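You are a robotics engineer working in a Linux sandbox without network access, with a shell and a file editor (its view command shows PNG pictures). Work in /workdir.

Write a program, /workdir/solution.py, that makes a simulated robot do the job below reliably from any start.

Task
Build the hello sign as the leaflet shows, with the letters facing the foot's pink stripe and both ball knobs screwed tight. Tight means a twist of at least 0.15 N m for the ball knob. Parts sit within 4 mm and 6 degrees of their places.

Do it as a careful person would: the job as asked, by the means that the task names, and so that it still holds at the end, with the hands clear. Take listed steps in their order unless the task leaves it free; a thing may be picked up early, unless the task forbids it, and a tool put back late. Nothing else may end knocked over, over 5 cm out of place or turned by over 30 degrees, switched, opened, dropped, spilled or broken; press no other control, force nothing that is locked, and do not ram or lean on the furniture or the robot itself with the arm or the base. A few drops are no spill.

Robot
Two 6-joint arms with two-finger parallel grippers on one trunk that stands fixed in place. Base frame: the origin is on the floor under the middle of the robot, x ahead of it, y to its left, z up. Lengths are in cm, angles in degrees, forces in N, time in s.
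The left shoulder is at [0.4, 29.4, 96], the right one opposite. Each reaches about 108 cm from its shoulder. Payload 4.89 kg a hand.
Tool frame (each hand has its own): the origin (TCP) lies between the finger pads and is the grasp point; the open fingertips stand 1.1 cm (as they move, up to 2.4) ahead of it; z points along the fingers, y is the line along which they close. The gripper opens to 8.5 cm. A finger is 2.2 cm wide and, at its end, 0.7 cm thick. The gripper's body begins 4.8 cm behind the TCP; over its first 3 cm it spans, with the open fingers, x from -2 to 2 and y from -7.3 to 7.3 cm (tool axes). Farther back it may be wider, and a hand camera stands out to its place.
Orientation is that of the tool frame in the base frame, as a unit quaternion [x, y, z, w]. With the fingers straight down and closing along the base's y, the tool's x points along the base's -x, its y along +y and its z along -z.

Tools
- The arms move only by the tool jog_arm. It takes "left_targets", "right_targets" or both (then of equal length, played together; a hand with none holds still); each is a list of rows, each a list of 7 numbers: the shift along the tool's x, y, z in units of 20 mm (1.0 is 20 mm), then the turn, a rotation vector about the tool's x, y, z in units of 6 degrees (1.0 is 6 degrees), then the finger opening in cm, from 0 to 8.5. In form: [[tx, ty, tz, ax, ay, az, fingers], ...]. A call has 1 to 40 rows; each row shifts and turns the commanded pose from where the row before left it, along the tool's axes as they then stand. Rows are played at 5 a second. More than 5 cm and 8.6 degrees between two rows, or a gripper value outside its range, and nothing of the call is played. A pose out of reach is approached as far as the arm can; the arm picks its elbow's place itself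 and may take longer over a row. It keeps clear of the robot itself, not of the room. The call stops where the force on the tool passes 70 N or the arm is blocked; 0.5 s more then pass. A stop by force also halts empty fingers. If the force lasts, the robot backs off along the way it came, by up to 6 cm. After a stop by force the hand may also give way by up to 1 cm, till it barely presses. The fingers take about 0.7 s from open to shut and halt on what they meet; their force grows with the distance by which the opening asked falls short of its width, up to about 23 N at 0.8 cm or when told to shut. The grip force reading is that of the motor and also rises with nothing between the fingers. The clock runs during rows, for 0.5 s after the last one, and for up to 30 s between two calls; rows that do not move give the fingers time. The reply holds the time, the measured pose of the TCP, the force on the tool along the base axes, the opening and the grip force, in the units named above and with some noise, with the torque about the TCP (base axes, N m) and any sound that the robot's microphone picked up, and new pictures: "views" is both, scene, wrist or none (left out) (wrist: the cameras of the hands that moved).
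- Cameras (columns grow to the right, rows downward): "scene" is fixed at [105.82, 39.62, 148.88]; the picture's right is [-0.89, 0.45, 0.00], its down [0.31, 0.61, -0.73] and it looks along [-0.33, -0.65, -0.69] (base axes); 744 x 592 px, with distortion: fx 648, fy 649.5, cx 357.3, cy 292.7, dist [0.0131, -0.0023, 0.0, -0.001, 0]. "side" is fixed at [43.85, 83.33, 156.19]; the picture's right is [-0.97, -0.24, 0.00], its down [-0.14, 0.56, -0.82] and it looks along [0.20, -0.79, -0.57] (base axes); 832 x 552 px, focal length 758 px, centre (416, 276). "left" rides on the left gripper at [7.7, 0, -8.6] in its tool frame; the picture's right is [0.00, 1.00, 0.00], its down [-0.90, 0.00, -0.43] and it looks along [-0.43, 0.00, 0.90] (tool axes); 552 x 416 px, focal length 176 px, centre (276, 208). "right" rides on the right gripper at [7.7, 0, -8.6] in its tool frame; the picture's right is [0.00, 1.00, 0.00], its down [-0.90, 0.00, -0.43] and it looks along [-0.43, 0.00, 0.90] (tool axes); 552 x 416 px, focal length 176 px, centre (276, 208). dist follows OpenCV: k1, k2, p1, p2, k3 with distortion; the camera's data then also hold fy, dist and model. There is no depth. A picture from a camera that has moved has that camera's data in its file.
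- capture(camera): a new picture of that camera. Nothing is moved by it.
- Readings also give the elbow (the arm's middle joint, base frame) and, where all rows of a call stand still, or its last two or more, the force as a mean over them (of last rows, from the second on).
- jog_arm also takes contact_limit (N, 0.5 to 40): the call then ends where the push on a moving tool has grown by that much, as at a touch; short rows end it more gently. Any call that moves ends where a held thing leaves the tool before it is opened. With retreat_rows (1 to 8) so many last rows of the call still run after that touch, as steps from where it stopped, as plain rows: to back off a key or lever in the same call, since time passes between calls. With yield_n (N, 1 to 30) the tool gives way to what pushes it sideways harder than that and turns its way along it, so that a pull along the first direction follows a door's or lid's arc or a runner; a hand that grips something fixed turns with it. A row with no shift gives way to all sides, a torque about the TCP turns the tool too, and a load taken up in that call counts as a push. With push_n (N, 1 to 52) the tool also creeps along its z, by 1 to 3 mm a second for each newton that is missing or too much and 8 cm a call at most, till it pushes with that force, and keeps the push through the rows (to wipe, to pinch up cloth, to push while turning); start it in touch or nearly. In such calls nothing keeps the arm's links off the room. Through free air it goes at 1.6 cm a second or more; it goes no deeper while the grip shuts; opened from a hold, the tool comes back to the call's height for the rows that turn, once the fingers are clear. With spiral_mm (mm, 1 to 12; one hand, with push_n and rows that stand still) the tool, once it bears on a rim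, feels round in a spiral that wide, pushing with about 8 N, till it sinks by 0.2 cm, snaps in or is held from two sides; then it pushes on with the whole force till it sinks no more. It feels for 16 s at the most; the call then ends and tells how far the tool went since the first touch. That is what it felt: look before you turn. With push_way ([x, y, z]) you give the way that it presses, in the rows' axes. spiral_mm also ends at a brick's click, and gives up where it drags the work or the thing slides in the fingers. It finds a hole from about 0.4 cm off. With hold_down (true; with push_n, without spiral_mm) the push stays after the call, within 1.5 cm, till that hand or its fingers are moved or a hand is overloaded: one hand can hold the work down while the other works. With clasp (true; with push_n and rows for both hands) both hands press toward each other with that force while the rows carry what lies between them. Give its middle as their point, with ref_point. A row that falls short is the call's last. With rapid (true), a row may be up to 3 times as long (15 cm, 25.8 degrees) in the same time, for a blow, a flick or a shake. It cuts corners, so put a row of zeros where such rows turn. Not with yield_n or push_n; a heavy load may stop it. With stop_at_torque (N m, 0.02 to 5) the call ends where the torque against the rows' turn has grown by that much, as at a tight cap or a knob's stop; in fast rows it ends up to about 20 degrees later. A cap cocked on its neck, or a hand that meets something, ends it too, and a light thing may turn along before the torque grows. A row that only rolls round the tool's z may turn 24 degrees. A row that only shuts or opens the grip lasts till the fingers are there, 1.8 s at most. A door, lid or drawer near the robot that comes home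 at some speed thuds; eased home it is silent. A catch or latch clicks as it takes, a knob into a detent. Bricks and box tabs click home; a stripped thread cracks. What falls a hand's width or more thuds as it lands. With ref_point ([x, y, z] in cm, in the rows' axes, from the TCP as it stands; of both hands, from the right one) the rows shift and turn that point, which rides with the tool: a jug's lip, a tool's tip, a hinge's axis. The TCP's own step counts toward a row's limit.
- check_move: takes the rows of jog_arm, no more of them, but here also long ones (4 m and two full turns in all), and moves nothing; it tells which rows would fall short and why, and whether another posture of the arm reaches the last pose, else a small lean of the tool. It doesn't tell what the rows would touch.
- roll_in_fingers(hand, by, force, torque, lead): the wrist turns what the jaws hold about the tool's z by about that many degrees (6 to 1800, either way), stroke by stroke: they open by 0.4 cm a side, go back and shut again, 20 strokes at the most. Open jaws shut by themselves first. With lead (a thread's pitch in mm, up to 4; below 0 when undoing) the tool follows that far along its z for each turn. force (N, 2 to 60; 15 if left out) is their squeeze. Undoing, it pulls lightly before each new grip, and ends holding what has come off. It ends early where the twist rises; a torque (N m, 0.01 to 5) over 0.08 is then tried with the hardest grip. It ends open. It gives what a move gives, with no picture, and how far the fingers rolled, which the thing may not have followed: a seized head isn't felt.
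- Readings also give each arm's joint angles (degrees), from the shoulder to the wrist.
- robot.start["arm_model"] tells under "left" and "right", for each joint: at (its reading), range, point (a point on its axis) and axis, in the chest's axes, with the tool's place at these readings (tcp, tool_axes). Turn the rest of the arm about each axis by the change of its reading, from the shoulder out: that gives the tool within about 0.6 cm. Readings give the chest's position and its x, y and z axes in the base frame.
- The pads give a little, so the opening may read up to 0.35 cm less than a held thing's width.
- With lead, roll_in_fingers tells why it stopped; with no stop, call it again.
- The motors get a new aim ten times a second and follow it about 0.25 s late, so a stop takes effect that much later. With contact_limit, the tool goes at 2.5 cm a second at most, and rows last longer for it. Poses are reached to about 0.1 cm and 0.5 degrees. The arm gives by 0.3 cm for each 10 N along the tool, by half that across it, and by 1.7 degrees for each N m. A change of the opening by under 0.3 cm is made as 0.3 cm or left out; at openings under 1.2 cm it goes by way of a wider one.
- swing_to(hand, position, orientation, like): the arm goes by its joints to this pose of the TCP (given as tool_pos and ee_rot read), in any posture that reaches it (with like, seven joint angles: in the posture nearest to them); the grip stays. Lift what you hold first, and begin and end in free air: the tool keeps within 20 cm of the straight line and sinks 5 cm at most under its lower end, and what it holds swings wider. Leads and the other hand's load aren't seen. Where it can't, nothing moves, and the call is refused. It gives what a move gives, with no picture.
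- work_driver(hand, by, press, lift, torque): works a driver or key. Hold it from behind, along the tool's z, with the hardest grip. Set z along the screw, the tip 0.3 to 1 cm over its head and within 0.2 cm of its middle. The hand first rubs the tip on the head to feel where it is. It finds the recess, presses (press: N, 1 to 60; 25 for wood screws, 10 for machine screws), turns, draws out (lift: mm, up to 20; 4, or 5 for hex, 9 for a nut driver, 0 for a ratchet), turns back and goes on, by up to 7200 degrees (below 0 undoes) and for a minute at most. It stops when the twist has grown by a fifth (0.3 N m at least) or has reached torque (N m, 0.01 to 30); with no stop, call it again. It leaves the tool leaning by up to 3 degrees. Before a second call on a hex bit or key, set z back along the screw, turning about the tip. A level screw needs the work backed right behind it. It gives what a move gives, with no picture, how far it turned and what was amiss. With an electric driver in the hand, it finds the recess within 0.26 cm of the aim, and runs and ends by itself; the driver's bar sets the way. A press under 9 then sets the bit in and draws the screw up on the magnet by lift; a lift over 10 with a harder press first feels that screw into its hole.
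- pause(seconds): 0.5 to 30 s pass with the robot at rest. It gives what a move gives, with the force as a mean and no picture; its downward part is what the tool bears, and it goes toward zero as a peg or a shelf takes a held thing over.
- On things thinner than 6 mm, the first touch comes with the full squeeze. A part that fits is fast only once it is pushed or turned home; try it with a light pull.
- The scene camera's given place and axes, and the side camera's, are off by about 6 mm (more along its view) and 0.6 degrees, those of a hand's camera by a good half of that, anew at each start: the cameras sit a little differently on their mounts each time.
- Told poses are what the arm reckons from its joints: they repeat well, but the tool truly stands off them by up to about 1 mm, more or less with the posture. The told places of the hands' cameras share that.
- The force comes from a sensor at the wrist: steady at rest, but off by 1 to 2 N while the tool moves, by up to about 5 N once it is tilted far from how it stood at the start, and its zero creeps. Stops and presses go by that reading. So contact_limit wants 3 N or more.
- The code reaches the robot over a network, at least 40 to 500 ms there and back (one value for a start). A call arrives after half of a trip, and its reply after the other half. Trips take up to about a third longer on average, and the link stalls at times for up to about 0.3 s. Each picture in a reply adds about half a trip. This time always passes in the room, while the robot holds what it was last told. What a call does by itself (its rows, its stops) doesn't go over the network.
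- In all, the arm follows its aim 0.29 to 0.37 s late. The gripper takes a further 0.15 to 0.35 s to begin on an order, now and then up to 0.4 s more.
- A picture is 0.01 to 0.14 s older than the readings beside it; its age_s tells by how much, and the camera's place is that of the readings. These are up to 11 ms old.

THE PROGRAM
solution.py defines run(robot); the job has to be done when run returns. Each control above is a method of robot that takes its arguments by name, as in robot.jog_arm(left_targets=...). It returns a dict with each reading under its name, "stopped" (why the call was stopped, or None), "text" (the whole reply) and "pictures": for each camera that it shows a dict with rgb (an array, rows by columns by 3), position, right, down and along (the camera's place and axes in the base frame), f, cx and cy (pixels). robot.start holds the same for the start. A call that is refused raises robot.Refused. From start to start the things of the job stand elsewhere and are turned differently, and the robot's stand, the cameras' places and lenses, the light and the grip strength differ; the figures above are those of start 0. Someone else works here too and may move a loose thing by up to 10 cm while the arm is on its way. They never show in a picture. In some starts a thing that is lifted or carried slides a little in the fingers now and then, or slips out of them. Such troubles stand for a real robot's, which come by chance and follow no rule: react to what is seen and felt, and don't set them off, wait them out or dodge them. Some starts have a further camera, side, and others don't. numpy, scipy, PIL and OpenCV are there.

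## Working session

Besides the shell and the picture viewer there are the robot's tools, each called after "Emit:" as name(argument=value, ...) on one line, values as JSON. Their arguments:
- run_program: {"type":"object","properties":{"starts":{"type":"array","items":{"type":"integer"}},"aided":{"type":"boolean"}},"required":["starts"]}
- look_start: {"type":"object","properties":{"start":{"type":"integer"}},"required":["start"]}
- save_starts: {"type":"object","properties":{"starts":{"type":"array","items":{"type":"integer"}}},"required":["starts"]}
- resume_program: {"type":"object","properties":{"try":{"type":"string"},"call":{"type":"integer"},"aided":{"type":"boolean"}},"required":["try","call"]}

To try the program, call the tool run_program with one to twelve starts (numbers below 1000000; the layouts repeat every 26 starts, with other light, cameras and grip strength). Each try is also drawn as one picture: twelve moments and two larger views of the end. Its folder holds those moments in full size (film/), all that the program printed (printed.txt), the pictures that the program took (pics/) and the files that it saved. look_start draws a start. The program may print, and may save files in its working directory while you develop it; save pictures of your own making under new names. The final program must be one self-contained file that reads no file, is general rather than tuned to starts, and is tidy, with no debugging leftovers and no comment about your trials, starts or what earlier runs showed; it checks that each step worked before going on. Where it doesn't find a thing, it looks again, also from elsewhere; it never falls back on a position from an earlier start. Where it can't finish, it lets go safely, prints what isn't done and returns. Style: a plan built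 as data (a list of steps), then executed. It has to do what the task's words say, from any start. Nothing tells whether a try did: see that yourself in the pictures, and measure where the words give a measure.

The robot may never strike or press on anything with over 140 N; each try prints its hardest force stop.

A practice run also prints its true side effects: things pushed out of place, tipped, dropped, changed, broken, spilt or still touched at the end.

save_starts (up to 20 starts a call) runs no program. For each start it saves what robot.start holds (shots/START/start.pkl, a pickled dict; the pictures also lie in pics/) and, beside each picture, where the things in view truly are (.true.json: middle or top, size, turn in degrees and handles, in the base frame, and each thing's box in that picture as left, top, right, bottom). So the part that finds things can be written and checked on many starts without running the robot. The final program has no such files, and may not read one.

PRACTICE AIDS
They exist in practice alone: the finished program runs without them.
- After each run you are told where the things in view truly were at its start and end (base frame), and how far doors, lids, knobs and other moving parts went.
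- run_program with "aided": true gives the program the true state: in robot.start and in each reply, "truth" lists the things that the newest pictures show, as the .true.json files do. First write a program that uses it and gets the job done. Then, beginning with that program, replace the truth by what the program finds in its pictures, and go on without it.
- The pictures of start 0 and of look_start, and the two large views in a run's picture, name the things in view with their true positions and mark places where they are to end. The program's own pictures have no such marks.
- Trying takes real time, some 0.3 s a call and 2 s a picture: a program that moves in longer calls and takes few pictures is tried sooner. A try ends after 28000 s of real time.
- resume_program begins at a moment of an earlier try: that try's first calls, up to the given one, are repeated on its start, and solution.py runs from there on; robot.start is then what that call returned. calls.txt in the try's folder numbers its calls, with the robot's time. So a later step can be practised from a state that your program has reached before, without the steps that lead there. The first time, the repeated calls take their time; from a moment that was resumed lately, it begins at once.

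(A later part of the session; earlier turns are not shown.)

```bash
cd /workdir && wc -l dev/*.py && cat mkd.sh && cat ed.py && cat dev/i_build.py
```

```text
   183 dev/a_geom.py
    96 dev/b_arm.py
   262 dev/c_kit.py
   296 dev/d_plan.py
    86 dev/e_arm.py
   448 dev/f_see.py
   211 dev/g_bench.py
   194 dev/h_eyes.py
   460 dev/i_build.py
    24 dev/x1.py
    15 dev/x10.py
    22 dev/x11.py
    38 dev/x2.py
    26 dev/x3.py
    19 dev/x4.py
    27 dev/x5.py
    18 dev/x6.py
    13 dev/x7.py
     9 dev/x8.py
     5 dev/x9.py
    60 dev/x_base.py
    99 dev/x_lab.py
    88 dev/x_log.py
    15 dev/x_resume.py
    34 dev/x_t1.py
    30 dev/x_t2.py
    30 dev/x_t2b.py
    26 dev/x_t3.py
    21 dev/x_t4.py
    28 dev/x_truth.py
  2883 total
#!/bin/bash
./mk.sh a_geom.py b_arm.py c_kit.py d_plan.py e_arm.py f_see.py g_bench.py h_eyes.py i_build.py "$@"
def sub(f,a,b,c=1):
    f='/workdir/dev/'+f+'.py';s=open(f).read();assert a in s,(f,a);assert c==0 or s.count(a)==1,('many',f,a);open(f,'w').write(s.replace(a,b))
def cut(f,a,b,new):
    f='/workdir/dev/'+f+'.py';s=open(f).read();i=s.index(a);j=s.index(b,i+1) if b else len(s);open(f,'w').write(s[:i]+new+s[j:])


# ---------------------------------------------------------------- the plan

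POST_TOP = 23.1     # above the table


@dataclass(eq=False)
class Step:
    """An action of the builder. To build a part in, it brings it from `depth` above to its `seat` in the foot's frame."""
    title: str
    action: str
    kind: Kind = None
    seat: np.ndarray = None
    depth: float = 0.0


def make_plan():
    """The leaflet's steps, with what has to be done before and after them. The foot's stripe is on its -y side."""
    ends = [("left", -1), ("right", 1)]
    tiles = zip((TILE_O, TILE_L, TILE_L, TILE_E, TILE_H), 5.9 + 3.8 * np.arange(5))
    tulips = zip((YELLOW_TULIP, RED_TULIP, PURPLE_TULIP), STEM_HOLES)
    return [
        Step("find the parts", "survey"),
        Step("have the foot within reach", "set_foot"),
        Step("lay out the parts that the sign would cut off", "lay_out"),
        *[Step(f"plug in the {name} post", "build_in", POST, shift(4 * end, 0, 0.6) @ turn(Z, 90 + 90 * end), 3.4)
          for name, end in ends],
        *[Step(f"slide in the {kind.name}", "build_in", kind, shift(z=z), POST_TOP + 1.9 - z) for kind, z in tiles],
        Step("put on the top rail", "build_in", RAIL, shift(z=23.7), 2.2),
        *[Step(f"screw on the {name} knob", "build_in", KNOB, shift(4.35 * end, 0, 26.2), 1.0) for name, end in ends],
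        Step("plug in the heart", "build_in", HEART, shift(z=23.2), 1.1),
        *[Step(f"plug in the {kind.name}", "build_in", kind, shift(*hole, 0.6), 3.4) for kind, hole in tulips],
        Step("draw the hand back", "withdraw")]


# ---------------------------------------------------------------- building

HOPS = np.array([   # along the hand camera's line of sight, across it, and the turn
    (0, 0, 0), (0.2, 0, 0), (-0.2, 0, 0), (0, 0, 2.2), (0, 0, -2.2), *(0.2 * turn(Z, [60, 240, 120, 300])[:, :3, 0]),
    (0, 0, 4.4), (0, 0, -4.4), *(0.4 * turn(Z, np.arange(12) * 150)[:, :3, 0])])
STEM_HOPS = np.array(sorted(grid(0.2 * np.arange(-4, 5), (0, 0.17, -0.17)).reshape(-1, 3),
                            key=lambda hop: np.hypot((hop[0] - 0.05) / 3, hop[1])))
FEELING = {         # the hops; how many are made after each look, and the push that ends one (N)
    POST: (HOPS, [(1, 3), (3, 8), (5, 8), (19, 6)]),
    KNOB: (HOPS[HOPS[:, 2] == 0], [(5, 3), (19, 4)]),
    **dict.fromkeys((*TILES, RAIL, HEART), (HOPS, [(5, 3), (19, 4)])),
    **dict.fromkeys(TULIPS, (STEM_HOPS, [(5, 3), (10, 3), (19, 4)]))}
IN_HAND = (0.25, 0.04, 0.25, 0.4, 3.0, 0.4)     # how far a held part may be off, in the tool's axes
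STEM_IN_HAND = (0.25, 0.04, 0.25, 1.5, 3.0, 1.5)
IN_SOCKET = (0.02, 0.02, 0.002, 0.7, 0.7, 1.0)
SLIGHTLY = (0.3, 0.3, 0.002, 0.02, 0.02, 4.0)
SEATED = (0.2, 0.2, 0.4, 1.0, 1.0, 2.0)
GUIDED = 1.4        # what is in this deep slides home by itself
TIGHT = 0.22        # N m


@dataclass
class Errand:
    """A part that is to go to one of its `goals`.

    With `then`, the obstacles of a later time, it is only put aside for now, away from the things of `keep_off`.
    """
    part: Thing
    goals: callable
    then: Boxes = None
    keep_off: tuple = ()


class Builder:
    """Carries out a plan with one arm; the other one waits out of the way."""

    def __init__(self, robot, plan):
        arms = [Arm(robot, side) for side in ("left", "right")]
        self.bench = Bench(find_table(first_views(robot, arms)))
        near_end = self.bench.place(20, 28)
        self.arm, self.other_arm = sorted(arms, key=lambda arm: np.linalg.norm(arm.linkage.base - near_end))
        self.mover = Mover(self.arm, self.bench)
        self.planner, self.eyes = self.mover.planner, Eyes(self.mover)
        self.todo = list(plan)
        self.part_for = {}                      # by step
        self.handling = None                    # the part last reached for, its stance then, and the grasp
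        self.mishaps = collections.Counter()    # by part and grasp
        self.doubts = collections.Counter()     # by part: how often it looked wrong in the fingers

    @property
    def foot(self):
        return self.bench.of(FOOT)[0]

    @property
    def steps(self):
        """The steps still to come in which a part is built in."""
        return [step for step in self.todo if step.kind]

    def step_of(self, part):
        return next(step for step in self.steps if self.part_for[step] is part)

    def goals(self, step, foot=None):
        """The stances in which a step's part may be let go. A tile slides down the rest of its grooves by itself."""
        foot = self.foot.pose if foot is None else foot
        return [Stance(foot @ shift(z=height) @ step.seat, step.depth - height + 1, 0.15 * height, self.foot,
                       2 if step.kind is KNOB else 65) for height in np.arange(0, max(step.depth - 3.8, 0.5))]

    def future(self, step, foot=None):
        """The obstacles as they will be at a step, leaving out the parts that are loose now."""
        foot = self.foot.pose if foot is None else foot
        built = [s.kind.boxes.at(foot @ s.seat) for s in self.steps[:self.steps.index(step)]]
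        return Boxes.joined([self.bench.obstacles(self.foot, *self.bench.loose()), FOOT.boxes.at(foot), *built])

    # ---- getting ready

    def survey(self, _):
        self.bench.idle_arm = self.arm.boxes
        Mover(self.other_arm, self.bench).park()
        self.bench.idle_arm = self.other_arm.boxes
        self.eyes.survey()
        self.eyes.catch_up()
        for kind in (POST, KNOB):   # of two like steps, the one farther from the arm comes first
            first = next(n for n, step in enumerate(self.todo) if step.kind is kind)
            self.todo[first:first + 2] = sorted(self.todo[first:first + 2], key=lambda step: -np.linalg.norm(
                (self.foot.pose @ step.seat)[:3, 3] - self.arm.linkage.base))
        self.share_out()

    def share_out(self):
        """Gives each step its part; of two like parts, the one that is easier to have for it."""
        for kind in PARTS:
            steps, parts = [step for step in self.steps if step.kind is kind], self.bench.of(kind)
            if len(parts) > 1:
                parts = min(itertools.permutations(parts), key=lambda order: sum(map(self.effort, order, steps)))
            self.part_for.update(zip(steps, parts))

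    def effort(self, part, step):
        """The cost of building a part in from where it is, as the sign will be at a step."""
        moves = self.planner.moves(part.kind, self.bench.stance(part), self.goals(step), lambda: self.stopovers(part),
                                   self.future(step))
        return moves[0].cost if moves else 1000

    def within_reach(self, step, foot):
        prices = self.planner.prices(step.kind, self.goals(step, foot), self.future(step, foot).grown(0.1))[0]
        return np.isfinite(prices).any()

    def set_foot(self, _):
        """Leaves the foot where it is if the hand gets at all its seats there, else moves it as little as will do."""
        foot = self.foot
        hardest = sorted(self.steps, key=lambda step: self.within_reach(step, foot.pose))
        if self.within_reach(hardest[0], foot.pose):
            return
        changes = [(x, y, angle) for x in range(-4, 5) for y in range(-4, 5) for angle in (0, -10, 10, -20, 20)
                   if 0 < np.hypot(x, y) <= 4]
        poses = np.array([shift(x, y) @ foot.pose @ turn(Z, angle) for x, y, angle in changes])
        rooms = [clearance(poses[:, None] @ FOOT.boxes.frames, FOOT.boxes.halves, self.bench.blinds(foot, *without), 1) > 0.5
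                 for without in ([], self.bench.loose())]
        costs = np.linalg.norm(np.array(changes) * (1, 1, 0.1), axis=1) + 3 * ~rooms[0]
        for frame in poses[rooms[1]][np.argsort(costs[rooms[1]])]:
            outward = 0.7 * unit((frame[:3, 3] - self.arm.linkage.base) * (1, 1, 0))
            if all(self.within_reach(step, pose(outward) @ frame) for step in hardest):
                return self.move_foot(frame)

    def move_foot(self, frame):
        for part in self.bench.loose():
            if Thing(FOOT, frame).room(part.boxes) < 0.5:
                self.put_aside(part, [self.foot])
        self.put(self.foot, self.bring(self.foot, lambda: [Stance(frame)]))
        self.eyes.examine(self.foot)
        self.share_out()

    def lay_out(self, _):
        for step in self.steps:
            with contextlib.suppress(Blocked):
                for _ in range(3):
                    if self.effort(self.part_for[step], step) < 1000:
                        break
                    self.put_aside(self.part_for[step])

    # ---- moving parts

    def stopovers(self, part, keep_off=(), without=()):
        """Where a part can be left for a while: on the table, a post in a socket or the holder, a tulip in the block."""
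        others = Boxes.joined([self.bench.blinds(part, *without), *(thing.boxes.grown(5) for thing in keep_off)])
        (block,), (holder,), holes, beds = self.bench.of(BLOCK), self.bench.of(HOLDER), [], []
        if part.kind is POST:
            holes = [Stance(self.foot.pose @ step.seat @ half, 4.4, 1.0, self.foot)
                     for step in self.steps if step.kind is POST for half in HALF_TURN]
            beds = [Stance(holder.pose @ half @ shift(z=1) @ rest, 2.3, 1.0) for half in HALF_TURN for rest in LYING_POST]
        if part.kind in TULIPS:
            holes = [Stance(block.pose @ shift(x, 0, 0.6), 3.6, 1.0, block) for x in BLOCK_HOLES]
        return [*self.bench.stopovers(part.kind, others, self.arm.linkage.base),
                *(hole for hole in holes if others.distances(hole.pose[:3, 3] + 10 * Z).min() > 1),
                *(bed for bed in beds if Thing(POST, shift(z=1) @ bed.pose).room(others) > 0.8)]

    def moves(self, errand, *without):
        """The next moves of an errand, the best first; as they would be without some other parts."""
        part = errand.part
        moves = self.planner.moves(
            part.kind, self.bench.stance(part), errand.goals(), lambda: self.stopovers(part, errand.keep_off, without),
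            self.bench.obstacles(part, *without), errand.then)
        return sorted(moves, key=lambda move: move.cost + 2 * self.mishaps[part, move.grasp])

    def put_aside(self, part, keep_off=()):
        """Sets a part down on a free place, from which it can be taken when its step comes."""
        step = self.step_of(part)
        later = [self.part_for[s] for s in self.steps[self.steps.index(step) + 1:]]
        then = Boxes.joined([self.future(step), *(thing.boxes for thing in later if thing not in keep_off)])
        self.put(part, self.pick_up(Errand(part, lambda: self.goals(step), then, keep_off)))

    def bring(self, part, goals):
        """Brings a part above one of its goals, setting it down and taking it anew where one grasp will not do."""
        for _ in range(6):
            move = self.pick_up(Errand(part, goals))
            if move.last:
                return move
            self.put(part, move)
        raise Trouble(f"the {part.kind.name} does not come to lie so that it can be built in")

    def pick_up(self, errand):
        """Takes a part and carries it above the place where it is to go next."""
        part, cleared = errand.part, []
        for _ in range(10):
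            self.eyes.catch_up()
            move = next((move for move in self.moves(errand)[:8] if self.reach_for(part, move)), None)
            if move:
                planned, believed = inverse(part.pose) @ move.source, part.pose
                if self.check_bench(part) and apart(part.pose, believed)[0] < 0.7:
                    self.carry(part, move, part.pose @ planned)
                    return move
            elif not (self.drag(errand, True) or self.clear_way(errand, cleared, self.moves)
                      or self.drag(errand, False) or self.clear_way(errand, cleared, self.drags)):
                raise Blocked(f"the hand cannot get at the {part.kind.name}")
        raise Trouble(f"the {part.kind.name} cannot be taken")

    def reach_for(self, part, move):
        grasps = part.kind.grasps
        return self.mover.approach(move.source @ grasps.tools[move.grasp], grasps.widths[move.grasp] + PLAY + move.wider)

    def check_bench(self, part):
        """A last look before a grasp corrects the part's pose. Tells whether things are still where they were."""
        views = self.eyes.glance()
        if self.eyes.refit(part, views, SLIGHTLY, least=0.3 if self.bench.stance(part).host else 0.6) is False:
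            self.eyes.doubt(part, views)
        return all(thing.sure or thing.kind is LEAFLET for thing in self.bench.things)

    def carry(self, part, move, source):
        stance = self.bench.stance(part)
        self.eyes.views, self.eyes.alarms[part], self.handling = [], 0, (part, stance, move.grasp)
        self.mover.take(part, move, source, anyhow=any(other is part for other, _ in +self.mishaps))
        self.mover.lift(stance.rise)
        if not self.mover.travel(self.mover.tool_for(shift(z=move.stance.rise) @ move.target)):
            raise Trouble(f"there is no free way for the {part.kind.name}")

    def clear_way(self, errand, cleared, options):
        """Puts aside one of the parts that leave an errand no options, if there are any."""
        part = errand.part
        others = sorted((thing for thing in self.bench.loose() if thing not in (part, *errand.keep_off, *cleared)),
                        key=lambda thing: -thing.room(part.boxes, 100))
        if len(errand.keep_off) > 4 or not options(errand, *others):
            return False
        blockers = others
        for thing in others:
            fewer = [blocker for blocker in blockers if blocker is not thing]
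            blockers = fewer if options(errand, *fewer) else blockers
        wanted = Thing(part.kind, options(errand, *blockers)[0].target)
        for blocker in reversed(blockers):
            with contextlib.suppress(Blocked):
                self.put_aside(blocker, [*errand.keep_off, part, wanted])
                cleared.append(blocker)
                return True
        return False

    def drags(self, errand, *without):
        """The best drags for an errand's part; as they would be without some other parts."""
        part = errand.part
        if part.kind not in PARTS or self.bench.stance(part).host:
            return []
        drags = self.planner.drags(part.kind, part.pose, self.bench.free_shifts(part, *without),
                                   self.bench.obstacles(part, *without), self.bench.place(*WORK_MIDDLE))
        return list(itertools.islice(drags, 4))

    def drag(self, errand, all_the_way):
        """Slides a part with a fingertip to where it is easier to take; `all_the_way`, only to where it can be taken."""
        part, frame = errand.part, errand.part.pose
        for drag in self.drags(errand):
            part.pose = drag.target
            enough = not all_the_way or self.moves(errand)
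            part.pose = frame
            if enough and self.mover.approach(drag.tool, 0):
                self.eyes.views, part.pose, part.sure = [], drag.target, False
                self.mover.drag(drag.tool, drag.stroke)
                return True
        return False

    def put(self, part, move):
        """Lets the held part down, onto the table or into its host, and lets go of it."""
        host, depth = move.stance.host, move.stance.rise - 1
        if host is None:
            if part.kind is POST and move.target[2, 2] > 0.9:
                self.sight_held(part)
            steady = part.kind not in (KNOB, HEART, *TULIPS)
            part.sure = self.mover.set_down(move.target) and steady and not part.guessed
        else:
            target = inverse(host.pose) @ move.target
            self.enter(part, host, shift(z=depth) @ target, min(0.55 * depth, 0.8))
            if part.kind is KNOB:
                return self.screw(part, host.pose @ target)
            if self.mover.lower(shift(z=-0.1) @ host.pose @ target, 0.5, 5) > max(0.4, depth - GUIDED):
                raise Trouble(f"the {part.kind.name} does not go home")
            part.pose = host.pose @ target
            self.mover.release()
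        self.handling = None

    # ---- building parts in

    def build_in(self, step):
        """Brings a step's part into its seat, unless it is in that already, and sees that it sits there."""
        part = self.part_for[step]
        if part.kind is KNOB and self.sits(part, step, 1.2):
            self.screw_anew(part, step)
        elif not self.sits(part, step):
            self.put(part, self.bring(part, lambda: self.goals(step)))
        if not self.sits(part, step):
            raise Trouble(f"the {part.kind.name} is not seen in its place")
        part.seated = True

    def sits(self, part, step, within=0.6):
        """Whether a part that was let go in its seat, or right above that, is seen in it."""
        seat = self.foot.pose @ step.seat
        if np.linalg.norm((seat - part.pose)[:2, 3]) > 1 or differ(part.kind, part.pose, seat):
            return False
        part.pose = min(seat @ part.kind.alike, key=lambda like: apart(like, part.pose)[1])
        part.sure = self.eyes.confirm(part, SEATED) and apart(part.pose, seat)[0] < within
        return part.sure

    def post_tops(self):
        """The foot's frame, shifted and turned as the tops of the posts have it."""
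        tops = np.array([(inverse(self.foot.pose) @ post.pose @ (0, 0, 22.5, 1))[:2] for post in self.bench.of(POST)])
        left, right = tops[tops[:, 0].argsort()]
        return self.foot.pose @ shift(*tops.mean(0)) @ turn(Z, heading(right - left))

    def sight_held(self, part):
        """Sees how the part sits in the fingers. Gives the views taken."""
        views = [self.eyes.capture(), self.eyes.capture("scene")]
        self.eyes.views, tool = [], self.arm.tool
        part.pose = tool @ self.mover.hold
        spread = STEM_IN_HAND if part.kind in TULIPS else IN_HAND
        held_right = self.eyes.refit(part, views, spread, tool, (10, 6, 4, 2.5, 2))
        self.mover.hold = inverse(tool) @ part.pose
        if held_right is False and self.doubts[part] < 2:
            self.doubts[part] += 1
            raise Trouble(f"the {part.kind.name} does not sit in the fingers as it should")
        return views

    def sight(self, part, host, on_posts):
        """Sees how the part sits in the fingers, and how that stands which is to take it."""
        views = self.sight_held(part)
        if self.eyes.refit(host, views, SLIGHTLY) is False:
            host.sure = False
            raise Trouble(f"the {host.kind.name} is not where it was")
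        for post in self.bench.of(POST) if on_posts else ():
            self.eyes.refit(post, views, IN_SOCKET, post.pose @ shift(z=1.7))

    def enter(self, part, host, mouth, probe):
        """Brings the part `probe` deep into the mouth of its seat: by sight, and where that is not enough by feel."""
        on_posts = mouth[2, 3] > POST_TOP
        hops, rounds = FEELING[part.kind]
        for count, push in rounds:
            self.sight(part, host, on_posts)
            found = self.mover.feel_in((self.post_tops() if on_posts else host.pose) @ mouth, probe, hops, count, push)
            if found is not None:
                self.mover.hold = self.mover.hold @ inverse(found) @ host.pose @ mouth
                return
        host.sure = False
        raise Trouble(f"the {part.kind.name} does not find its way in")

    def screw(self, knob, seat):
        """Turns a knob that has caught its stud till it is tight, with the hand kept over its seat."""
        knob.pose, self.handling = seat, None
        try:
            for _ in range(6):
                stopped = self.arm.call("roll_in_fingers", hand=self.arm.side, by=720, force=15, lead=1.0, torque=TIGHT)
                self.mover.check_hold()
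                if "torque asked for" in stopped:
                    return
                self.arm.opening = self.arm.gap
                self.arm.line(shift(*(seat - self.arm.tool)[:2, 3]) @ self.arm.tool)
            raise Trouble("the knob does not come tight")
        finally:
            self.mover.release()

    def screw_anew(self, knob, step):
        """Takes hold of a knob that is on its stud, and screws it tight."""
        (seat,) = self.goals(step)
        (costs,), (poses,), _ = self.planner.prices(KNOB, [seat], self.bench.obstacles(knob))
        move = Move(costs.min(), costs.argmin(), poses[costs.argmin()], 0.0, seat, seat.pose, True)
        if not (np.isfinite(move.cost) and self.reach_for(knob, move)):
            raise Trouble("the hand cannot get at the knob")
        self.mover.take(knob, move, move.source)
        self.screw(knob, seat.pose)

    def withdraw(self, _=None):
        self.mover.park()

    # ---- when things go wrong

    def do(self, step, attempts=6):
        """Does a step; after trouble it frees the hand and tries again."""
        for attempt in range(1, attempts + 1):
            try:
                self.free_hand()
                return getattr(self, step.action)(step)
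            except Trouble as trouble:
                print(f"Trouble while trying to {step.title}: {trouble}.")
                if attempt == attempts:
                    raise

    def free_hand(self):
        """Draws back from a part that was being handled; if that is still held, sets it down on a free place."""
        if self.handling is None:
            return
        (part, origin, grasp), mover = self.handling, self.mover
        self.mishaps[part, grasp] += 1
        self.eyes.views, part.sure = [], False
        if mover.part:
            part.pose = self.arm.tool @ mover.hold
        if not mover.holding:
            mover.part = self.handling = None
            self.arm.grip(max(self.arm.opening, self.arm.gap + PLAY / 2))
            self.arm.line(self.arm.tool @ shift(z=-RUN_IN), contact_limit=15)
            return
        mover.lift(self.bench.stance(part).rise)
        obstacles, here = self.bench.obstacles(part), part.pose[:2, 3]
        held = Grasps(inverse(mover.hold)[None], part.kind.grasps.widths[[grasp]], np.zeros(1))
        stances = [stance for stance in self.stopovers(part)
                   if np.linalg.norm(stance.pose[:2, 3] - here) > (1.5 if stance.host else 6)]
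        moves = []
        if stances:
            costs, poses, _ = self.planner.prices(part.kind, stances, obstacles, grasps=held)
            moves = [Move(cost + 5 * bool(stance.host), grasp, None, 0, stance, target, False)
                     for cost, stance, target in zip(costs[:, 0], stances, poses[:, 0]) if np.isfinite(cost)]
        for move in [*sorted(moves, key=lambda move: move.cost)[:4], Move(0, grasp, None, 0, origin, origin.pose, False)]:
            if mover.travel(mover.tool_for(shift(z=move.stance.rise) @ move.target)):
                self.put(part, move)
                part.sure = False
                return
        raise Trouble(f"there is no place for the {part.kind.name}")

    def give_up(self):
        """Sets down what is held and draws the hand back."""
        for action in (self.free_hand, self.mover.let_go, self.withdraw):
            with contextlib.suppress(Trouble):
                action()


def run(robot):
    builder = Builder(robot, make_plan())
    try:
        while builder.todo:
            builder.do(builder.todo[0])
            builder.todo.pop(0)
    except Trouble:
        builder.give_up()
        print("Not done:", "; ".join(step.title for step in builder.todo))
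```

```bash
cd /workdir && cat dev/g_bench.py dev/h_eyes.py dev/e_arm.py
```

```text
# ---------------------------------------------------------------- the bench

ROOM = Boxes.spanning(                  # in the table's frame:
    (-150, 100, -20, -1.3, -74, 120),   # the wall at its end,
    (62, 140, -20, 200, 0, 200),        # what lies behind it,
    (6, 34, 85, 160, 0, 8),             # another kit
    (39, 62, 74, 120, 0, 28))           # and that kit's leaflet
WORK_MIDDLE = (20, 40)
UNSURVEYED = Boxes.spanning((-150, 100, -20, 7, -74, 120), (-2, 62, -20, 200, 0, 17), (36, 62, -20, 200, 0, 28))


class Bench:
    """What is known of the table and of the things on it."""

    def __init__(self, table):
        self.table, self.things = table, []
        self.unknown, self.idle_arm = UNSURVEYED, NOTHING

    def place(self, x, y, z=0.0):
        return carry(self.table.pose, [(x, y, z)])[0]

    def of(self, kind):
        return [thing for thing in self.things if thing.kind is kind]

    def loose(self):
        """The parts that are still to be built in."""
        return [thing for thing in self.things if thing.kind in PARTS and not thing.seated]

    def relocate(self, thing, frame):
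        """Notes a thing's new pose. What is built into the foot goes along with it."""
        for part in self.things if thing in self.of(FOOT) else ():
            if part.seated:
                part.pose = frame @ inverse(thing.pose) @ part.pose
        thing.pose = frame

    def blinds(self, *without):
        """All that stands on the table or round it."""
        return Boxes.joined([ROOM.at(self.table.pose), *(thing.boxes for thing in self.things if thing not in without)])

    def obstacles(self, *without):
        return Boxes.joined([self.table.boxes, self.unknown.at(self.table.pose), self.idle_arm, self.blinds(*without)])

    def stance(self, part):
        """Where a part is, what it is plugged into, and how far it has to rise to come free of what is round it."""
        rises, boxes = np.arange(1.0, 26, 0.5), part.boxes
        room = clearance(shift(z=rises)[:, None] @ boxes.frames, boxes.halves, self.blinds(part), 1)
        hosts = [thing for thing in self.of(FOOT) + self.of(BLOCK) if thing is not part and part.pose[2, 2] > 0.98
                 and thing.boxes.grown(-0.4).distances(part.pose[:3, 3]).min() == 0]
        return Stance(part.pose, rises[(room > 0.4).argmax()], host=next(iter(hosts), None))

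    def free_shifts(self, part, *without):
        """The ways in which a part can slide over the table without meeting anything or nearing the edge."""
        ways = (self.table.pose @ turn(Z, np.arange(0, 360, 22.5)))[:, :3, 0]
        shifts = np.vstack([length * ways for length in (2.5, 5, 8, 12)])
        boxes, others = part.boxes.grown(-0.15), self.blinds(part, *without)
        rooms = np.array([clearance(pose(share * shifts)[:, None] @ boxes.frames, boxes.halves, others, 0.6)
                          for share in np.linspace(0, 1, 7)])
        inward = shifts @ self.table.pose[:3, 0]
        spare = (part.middle - self.table.pose[:3, 3]) @ self.table.pose[:3, 0] - 6
        return shifts[(rooms >= rooms[0] - 0.02).all(0) & (rooms[-1] > 0) & (inward > -max(spare, 0.5))]

    def stopovers(self, kind, others, base, count=8):
        """For each way in which a part can rest, stances on the roomiest places within easy reach of an arm's base."""
        places = grid(np.arange(6.0, 38, 2), np.arange(12.0, 80, 2)).reshape(-1, 3)
        far = np.linalg.norm(carry(self.table.pose, places) - base, axis=1)
        liking = -np.maximum([16 - places[:, 0], 22 - places[:, 1], places[:, 1] - 66, far - 82], 0).T @ (0.5, 0.2, 0.3, 0.25)
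        stances = []
        for rest in kind.rests:
            round_and_upright = len(kind.alike) > 2 and rest[2, 2] > 0.9
            shaky = 20 * (Thing(kind, rest).middle[2] > 5)
            for angle in range(0, 1 if round_and_upright else 360, 30):
                poses = pose(places) @ turn(Z, angle) @ rest
                on_table = carry(poses, kind.boxes.corners())[..., 0].min(1) > 4
                room = clearance((self.table.pose @ poses)[:, None] @ kind.boxes.frames, kind.boxes.halves, others, 6)
                worth = np.where(on_table & (room > 1.2), room + liking, -np.inf)
                for _ in range(3 * count if round_and_upright else count):
                    n = worth.argmax()
                    if np.isfinite(worth[n]):
                        stances.append(Stance(self.table.pose @ poses[n], cost=0.15 * (6 - worth[n]) + shaky))
                        worth[np.linalg.norm(places - places[n], axis=1) < 7] = -np.inf
        return stances


class Mover:
    """Moves an arm, and what it holds, clear of what is on the bench."""

    def __init__(self, arm, bench):
        self.arm, self.bench, self.planner = arm, bench, Planner(arm.linkage)
        self.part = self.hold = self.width = None   # what the fingers hold, its pose in the tool's frame, its width

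    def go(self, joints):
        """Goes to a posture if there is a free way. A part is carried above the table only."""
        load = allowed = None
        if self.part:
            load, to_table = self.part.kind.boxes.at(self.hold), inverse(self.bench.table.pose)
            edge = min((to_table @ self.arm.linkage.tool([self.arm.joints, joints]))[:, 0, 3].min() - 1, 7)
            allowed = lambda tools: (to_table @ tools)[:, 0, 3] > edge
        way = self.planner.path(self.arm.joints, joints, self.arm.gap, self.bench.obstacles(self.part), load, allowed)
        if way is not None:
            self.arm.follow(way)
        return way is not None

    def travel(self, tool):
        joints, reached = self.arm.linkage.solve(tool)
        return reached and self.go(joints)

    def approach(self, tool, opening):
        """Goes to where the straight way in to a pose begins, if there is a free way."""
        self.arm.grip(opening)
        return self.travel(tool @ shift(z=-RUN_IN))

    def park(self):
        """Folds the arm back, as far from the middle of the work as the room lets it."""
        postures = np.array([(swing, -40, 120, 80, 90, self.arm.joints[5]) for swing in range(-30, 61, 10)], float)
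        room = self.planner.slack(postures, self.arm.gap, self.bench.obstacles(), enough=5)
        away = np.linalg.norm(self.arm.linkage.tool(postures)[:, :3, 3] - self.bench.place(*WORK_MIDDLE), axis=1)
        return any(self.go(postures[n]) for n in np.argsort(-10 * room - np.minimum(away, 70))[:3])

    def take(self, part, move, source, anyhow=False):
        """Goes straight in with open fingers and shuts them on a part. `anyhow` keeps hold of one that sits askew."""
        grasps = part.kind.grasps
        tool, width = source @ grasps.tools[move.grasp], grasps.widths[move.grasp]
        if self.arm.line(tool, contact_limit=8):
            raise Trouble(f"the fingers met something on the way to the {part.kind.name}")
        self.part, self.hold, self.width = part, inverse(tool) @ source, width
        part.pose, part.handled = source, True
        self.arm.grip(0, **({"yield_n": 10} if move.wider else {}))
        self.width, off = self.arm.gap, abs(self.arm.gap - width)
        if off > (0.7 if part.kind is KNOB and not move.last else 0.27):
            if not anyhow or off > 0.3 * width:
                self.width = max(width, self.arm.gap)
                self.release()
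            raise Trouble(f"the {part.kind.name} is not in the fingers as it should be")

    @property
    def holding(self):
        return self.part is not None and self.arm.gap > self.width - max(0.3, 0.22 * self.width)

    def check_hold(self):
        if not self.holding:
            raise Trouble(f"the {self.part.kind.name} has left the fingers")

    def tool_for(self, part_pose):
        return part_pose @ inverse(self.hold)

    def lift(self, height):
        self.arm.line(shift(z=height) @ self.arm.tool)

    def lower(self, part_pose, stride, limit):
        """Brings the held part straight to a pose, or till it touches. Tells by how much it stays above that pose."""
        goal = self.tool_for(part_pose)
        self.arm.line(goal, stride, contact_limit=limit)
        self.check_hold()
        return self.arm.tool[2, 3] - goal[2, 3]

    def feel_in(self, mouth, probe, hops, count, push):
        """Lets the held part down at places round a mouth, and from then on round any where it sinks deeper.

        Gives the pose at which it went in, or None.
        """
        sight = heading((mouth - self.arm.tool @ CAMERA_IN_TOOL)[:3, 3])
        centre, least, tried, raised = np.zeros(3), np.inf, [], []
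        for _ in range(count):
            tried.append(next(hop for hop in centre + hops
                              if all(np.linalg.norm((hop - old) * (1, 1, 0.08)) > 0.1 for old in tried)))
            along, across, angle = tried[-1]
            aim = pose(mouth[:3, 3]) @ turn(Z, sight) @ shift(along, across) @ turn(Z, angle - sight) @ pose(axes=mouth[:3, :3])
            above = self.tool_for(shift(z=0.6) @ aim)
            self.arm.jog([*raised, *between([self.arm.tool, *raised][-1], above, 2)])
            short = self.lower(shift(z=-probe) @ aim, 0.15, push)
            if short < 0.55 * probe:
                return aim
            if short < least - 0.08:
                centre, least = tried[-1], short
            raised = [shift(z=probe - short + 0.6) @ self.arm.tool]
        self.arm.jog(raised)
        return None

    def set_down(self, part_pose):
        """Lets the held part down and go. Tells whether it came to rest at the height expected."""
        short = self.lower(shift(z=-0.2) @ part_pose, 0.3, 3.5)
        if short > 3.5:
            raise Trouble(f"something is in the way under the {self.part.kind.name}")
        self.part.pose = part_pose
        self.release()
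        return short < 0.8

    def drag(self, tool, stroke):
        """Presses the shut fingers on a part and slides it over the table."""
        self.arm.line(shift(z=0.7) @ tool, contact_limit=8)
        if self.arm.line(shift(z=-0.7) @ tool, 0.15, contact_limit=3):
            start = self.arm.tool
            way = between(start, pose(stroke) @ start, int(np.linalg.norm(stroke) / 0.4) + 2)
            self.arm.jog([start] * 5 + list(way), push_n=7, push_way=(-start[2, :3]).tolist())
        self.lift(1)
        self.arm.line(self.arm.tool @ shift(z=-RUN_IN / 2))

    def let_go(self):
        """Lowers what is held till it rests on something, and opens the fingers."""
        if self.holding:
            lowest = self.part.kind.boxes.at(self.arm.tool @ self.hold).corners()[:, 2].min()
            self.arm.line(shift(z=TABLE_TOP - 0.3 - lowest) @ self.arm.tool, 0.5, contact_limit=4)
            self.release()

    def release(self):
        """Opens the fingers and draws them back."""
        self.arm.grip(self.width + PLAY)
        self.part = None
        self.arm.line(self.arm.tool @ shift(z=-RUN_IN))


# ---------------------------------------------------------------- looking

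SURVEY = [(18, 42), (12, 22), (28, 22), (30, 44), (28, 64), (10, 64), (8, 42), (10, 12), (20, 36)]
NEAR, FAR = 16.0, 30.0      # distances of the hand's camera


def camera_for(name):
    return Camera((0.6, 0.6, 1.0, 0.6, 0.6, 0.6) if name == "scene" else (0.4, 0.4, 0.5, 0.4, 0.4, 0.4))


def first_views(robot, arms):
    boxes = Boxes.joined(arm.boxes for arm in arms)
    return [View(robot.start["pictures"][name], camera_for(name), boxes) for name in ("scene", "left", "right")]


class Eyes:
    """Keeps the bench up to date through the scene camera and the working hand's camera."""

    def __init__(self, mover):
        self.mover, self.arm, self.bench = mover, mover.arm, mover.bench
        self.cameras = {name: camera_for(name) for name in (self.arm.side, "scene")}
        self.views = []     # the views since anything was last moved
        self.alarms = collections.Counter()     # by thing: how often it was doubted since it last moved
        self.random = np.random.default_rng(2)

    def capture(self, name=None):
        name = name or self.arm.side
        picture = self.arm.robot.capture(camera=name)["pictures"][name]
        view = View(picture, self.cameras[name], Boxes.joined([self.arm.boxes, self.bench.idle_arm]))
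        view.balance(carry(self.bench.table.pose, grid(np.arange(2.0, 38), np.arange(4.0, 82))), self.bench.blinds())
        self.views.append(view)
        return view

    def viewpoints(self, mark, distance, blinds, face, count=2000):
        """Postures that show a place; first those from a new side, and those that show a face or else its back."""
        draw, outward = self.random.uniform, unit((mark - self.arm.linkage.base) * (1, 1, 0))
        cameras = (turn(np.cross(outward, Z), draw(-10, 45, count)) @ turn(outward, draw(-25, 25, count))
                   @ turn(Z, draw(0, 360, count)) @ turn(X, 180) @ CAMERA_IN_TOOL)
        rays = unit(np.stack([draw(-0.6, 0.6, count), draw(-0.55, 0.05, count), np.ones(count)], 1))
        sights, ranges = -np.einsum("nij,nj->ni", cameras[:, :3, :3], rays), distance * draw(0.95, 1.6, count)
        cameras[:, :3, 3] = mark + ranges[:, None] * sights
        joints, reached = self.arm.linkage.solve(cameras @ inverse(CAMERA_IN_TOOL))
        fine = reached & (sights[:, 2] > 0.45) & ~blinds.hide(mark, cameras[:, :3, 3])
        novelty = np.ones(count)
        for frame in (view.frame for view in self.views):
            if np.linalg.norm(frame[:3, 3] - mark) < 1.7 * distance:
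                changes = np.hstack([sights - unit(frame[:3, 3] - mark), 0.3 * (cameras[:, :3, 0] - frame[:3, 0])])
                novelty = np.minimum(novelty, np.linalg.norm(changes, axis=1))
        worth = (novelty - 1.2 * ranges / distance - 1.5 * (sights[:, 2] - 0.72) ** 2 - 0.2 * self.mover.planner.strain(joints)
                 - np.linalg.norm((joints - self.arm.joints) * JOINT_SWEEP, axis=1) / 400
                 + np.maximum(1.6 * sights @ face, -1.2 * sights @ face))
        joints = joints[fine][np.argsort(-worth[fine])]
        return joints[self.mover.planner.slack(joints, self.arm.gap, self.bench.obstacles(), enough=2.5) > 2.4] \
            if len(joints) else joints

    def look(self, mark, distance, thing=None, face=(0, 0, 0)):
        """Takes a picture of a place from a new side."""
        blinds = self.bench.blinds(thing).grown(-0.3)
        if self.arm.gap < 2.5 and not self.mover.part and self.mover.planner.slack(self.arm.joints[None], 4, blinds)[0] > 0.5:
            self.arm.grip(4)
        for farther in (1, 1.6):
            if any(self.mover.go(joints) for joints in self.viewpoints(mark, farther * distance, blinds, face)[:4]):
                break
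        return self.capture()

    def look_at(self, thing, distance):
        return self.look(carry(thing.pose, [thing.kind.telltale])[0], distance, thing, thing.pose[:3, :3] @ thing.kind.face)

    def scan(self):
        """Looks over the whole table; anew if that ends elsewhere than it first seemed to."""
        table = self.bench.table
        for _ in range(3):
            self.views, believed = [], table.pose
            for number, place in enumerate(SURVEY):
                self.look(self.bench.place(*place), FAR)
                if number % 4 == 0:
                    self.capture("scene")
            table.pose = to_table_end(believed, np.arange(-40, 8, 0.5), self.views)
            if apart(believed, table.pose)[0] < 6:
                return

    def survey(self):
        """Finds every thing on the table, and works out how far the cameras are off."""
        bench = self.bench
        bench.things, bench.unknown = [], UNSURVEYED
        self.scan()
        bench.things.append(find_leaflet(self.views, bench.table.pose))
        overviews = [view for view in self.views if view.camera is self.cameras["scene"]]
        self.views = [view for view in self.views if view not in overviews]
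        self.calibrate((8, 6, 4, 3))
        self.add(Thing(FOOT))
        self.calibrate((8, 6, 4, 3, 2))
        self.views += overviews
        self.calibrate((5, 4, 3, 2, 2), overviews)
        self.search(bench.things[-1])
        for kind in (*TULIPS, BLOCK, HOLDER, HEART, *TILES, TILE_L, POST, POST, RAIL, KNOB, KNOB):
            thing = Thing(kind)
            if kind is BLOCK:
                red, purple = (bench.of(tulip)[0].pose[:3, 3] for tulip in (RED_TULIP, PURPLE_TULIP))
                thing.pose = pose((red + purple) / 2 - 0.6 * Z) @ turn(Z, heading(red - purple))
            self.add(thing)
        self.calibrate((5, 4, 3, 2, 2), overviews)
        bench.unknown = NOTHING

    def add(self, thing):
        self.search(thing)
        self.bench.things.append(thing)

    def calibrate(self, reaches, far_off=()):
        """Corrects the cameras and all that has been found; first, roughly, the camera of the views `far_off`."""
        things = [self.bench.table, *self.bench.things]
        if far_off:
            align(far_off, things, self.bench.blinds)
        fit(things, self.views, self.bench.blinds, ON_TABLE, reaches, cameras=list(self.cameras.values()))

    def spot(self, thing):
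        """Looks for a thing in the views at hand, and tells whether it is in them."""
        hints = [] if thing.pose is None else [thing.pose]
        found, lead = find(thing.kind, self.views, self.bench.table.pose, self.bench.blinds(thing), hints,
                           upright=thing.kind in TILES and not thing.handled)
        if found:
            self.bench.relocate(thing, found.pose)
            thing.sure = lead > PLAIN
        return bool(found)

    def search(self, thing):
        """Looks at further places of the table till a thing is found."""
        for place in SURVEY:
            if len(self.views) > 1 and self.spot(thing):
                return
            self.look(self.bench.place(*place), FAR)
            self.capture("scene")
        raise Trouble(f"the {thing.kind.name} is nowhere to be seen")

    def examine(self, thing):
        """Looks at a thing from near, and from further sides, till it is plain where and how it lies."""
        for _ in range(6 if thing.kind is POST else 4):
            self.look_at(thing, NEAR)
            if len(self.views) < 2:
                self.capture("scene")
            believed = thing.middle
            self.search(thing)
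            moved = np.linalg.norm(thing.middle - believed)
            self.alarms[thing] *= moved < 1
            if thing.sure and moved < 4:
                break
        thing.sure, thing.guessed = True, not thing.sure

    def doubt(self, thing, views):
        """Has a thing examined anew, unless that has twice been for nothing."""
        self.alarms[thing] += 1
        if self.alarms[thing] <= 2:
            thing.sure, self.views = False, list(views)

    def refit(self, thing, views, spread, axes=None, reaches=(6, 4, 2.5, 2), least=0.3):
        """Corrects a thing's pose by a little. Tells whether the views bear it out, or None if they hardly show it."""
        blinds, moved = self.bench.blinds(thing), Thing(thing.kind, thing.pose)
        fit([moved], views, lambda _: blinds, spread, reaches, axes)
        expected, share = likeness(moved, views, blinds)
        if expected < 12:
            return None
        best, twin = ways(moved, views, blinds)[0]
        turned = differ(thing.kind, twin.pose, moved.pose) and best > merit(moved, views, blinds) + PLAIN
        if share > least or turned:
            self.bench.relocate(thing, twin.pose if turned else moved.pose)
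        return bool(share > least and not turned)

    def glance(self):
        """Takes a picture with each camera, and doubts every thing that they should show but do not."""
        views = [self.capture(), self.capture("scene")]
        for thing in self.bench.things:
            if thing.kind is not LEAFLET and thing is not self.mover.part and not thing.seated:
                expected, share = likeness(thing, views, self.bench.blinds(thing))
                if expected > 15 and share < 0.12:
                    self.doubt(thing, views)
        return views

    def catch_up(self):
        """Examines every thing that is in doubt."""
        for thing in self.bench.things:
            if not thing.sure and thing.kind is not LEAFLET:
                self.examine(thing)

    def confirm(self, part, spread):
        """Tells whether a part is where it is believed to be, looking from further sides if need be."""
        self.views, believed = [], part.pose
        for distance in (NEAR, NEAR, FAR):
            part.pose = believed
            self.look_at(part, distance)
            if self.refit(part, self.views, spread):
                return True
        return False


# ---------------------------------------------------------------- driving an arm

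class Trouble(Exception):
    """Something did not go as it should have."""


class Blocked(Trouble):
    """No way was found to do something; nothing has been moved."""


class Arm:
    """One arm of the robot. Every move is reckoned from the pose that was last read."""

    def __init__(self, robot, side):
        self.robot, self.side = robot, side
        self.linkage = Linkage(side, robot.start)
        self.reading = robot.start
        self.opening = min(self.gap, WIDEST)

    def read(self, name):
        return self.reading[f"{self.side}_{name}"]

    @property
    def tool(self):
        return pose(self.read("tool_pos"), Rotation.from_quat(self.read("ee_rot")).as_matrix())

    @property
    def joints(self):
        return np.delete(self.read("joint angles"), 2)

    @property
    def gap(self):
        return self.read("finger_gap")

    @property
    def boxes(self):
        return self.linkage.boxes(self.joints, self.gap)

    def call(self, control, **arguments):
        """Uses one of the robot's moving controls, and tells why that was stopped, if it was."""
        try:
            self.reading = getattr(self.robot, control)(**arguments)
        except self.robot.Refused as refusal:
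            raise Trouble(str(refusal)) from refusal
        return self.reading["stopped"] or ""

    def jog(self, poses, **options):
        """Goes through the poses. Tells whether a limit that was set ended it early; any other stop is trouble."""
        steps = [twist_between(a, b) for a, b in zip([self.tool, *poses], poses)]
        rows = [[*map(float, step[:3] / 2), *map(float, np.degrees(step[3:]) / 6), float(self.opening)]
                for step in steps]
        for first in range(0, len(rows), 40):
            stopped = self.call("jog_arm", **{f"{self.side}_targets": rows[first:first + 40]}, views="none", **options)
            if "as much as was asked" in stopped:
                return True
            if stopped:
                raise Trouble(stopped)
        return False

    def line(self, goal, stride=2.0, **options):
        distance, angle = apart(self.tool, goal)
        return self.jog(between(self.tool, goal, int(max(distance / stride, angle / 6)) + 1), **options)

    def stay(self, rows=3, **options):
        return self.jog([self.tool] * rows, **options)

    def follow(self, postures):
        """Goes along straight ways between postures, slowing at each of them."""
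        for a, b in zip(postures, postures[1:]):
            fine = self.linkage.tool(np.linspace(a, b, 201))
            pace = np.array([apart(p, q) for p, q in zip(fine, fine[1:])]) / (3.0, 6.5)
            covered = np.r_[0, np.cumsum(pace.max(1))]
            count = int(covered[-1]) + 2
            share = np.linspace(0, 1, count + 2)[1:]
            eased = 0.7 * share + 0.3 * share * share * (3 - 2 * share)
            along = np.interp(eased * covered[-1], covered, np.linspace(0, 1, 201))
            way = self.linkage.tool(a + along[:, None] * (b - a))
            self.jog(way)
            if apart(self.tool, way[-1])[0] > 1.5:
                raise Trouble("the arm did not get through")

    def grip(self, opening, **options):
        self.opening = min(opening, WIDEST)
        self.stay(**options)
```

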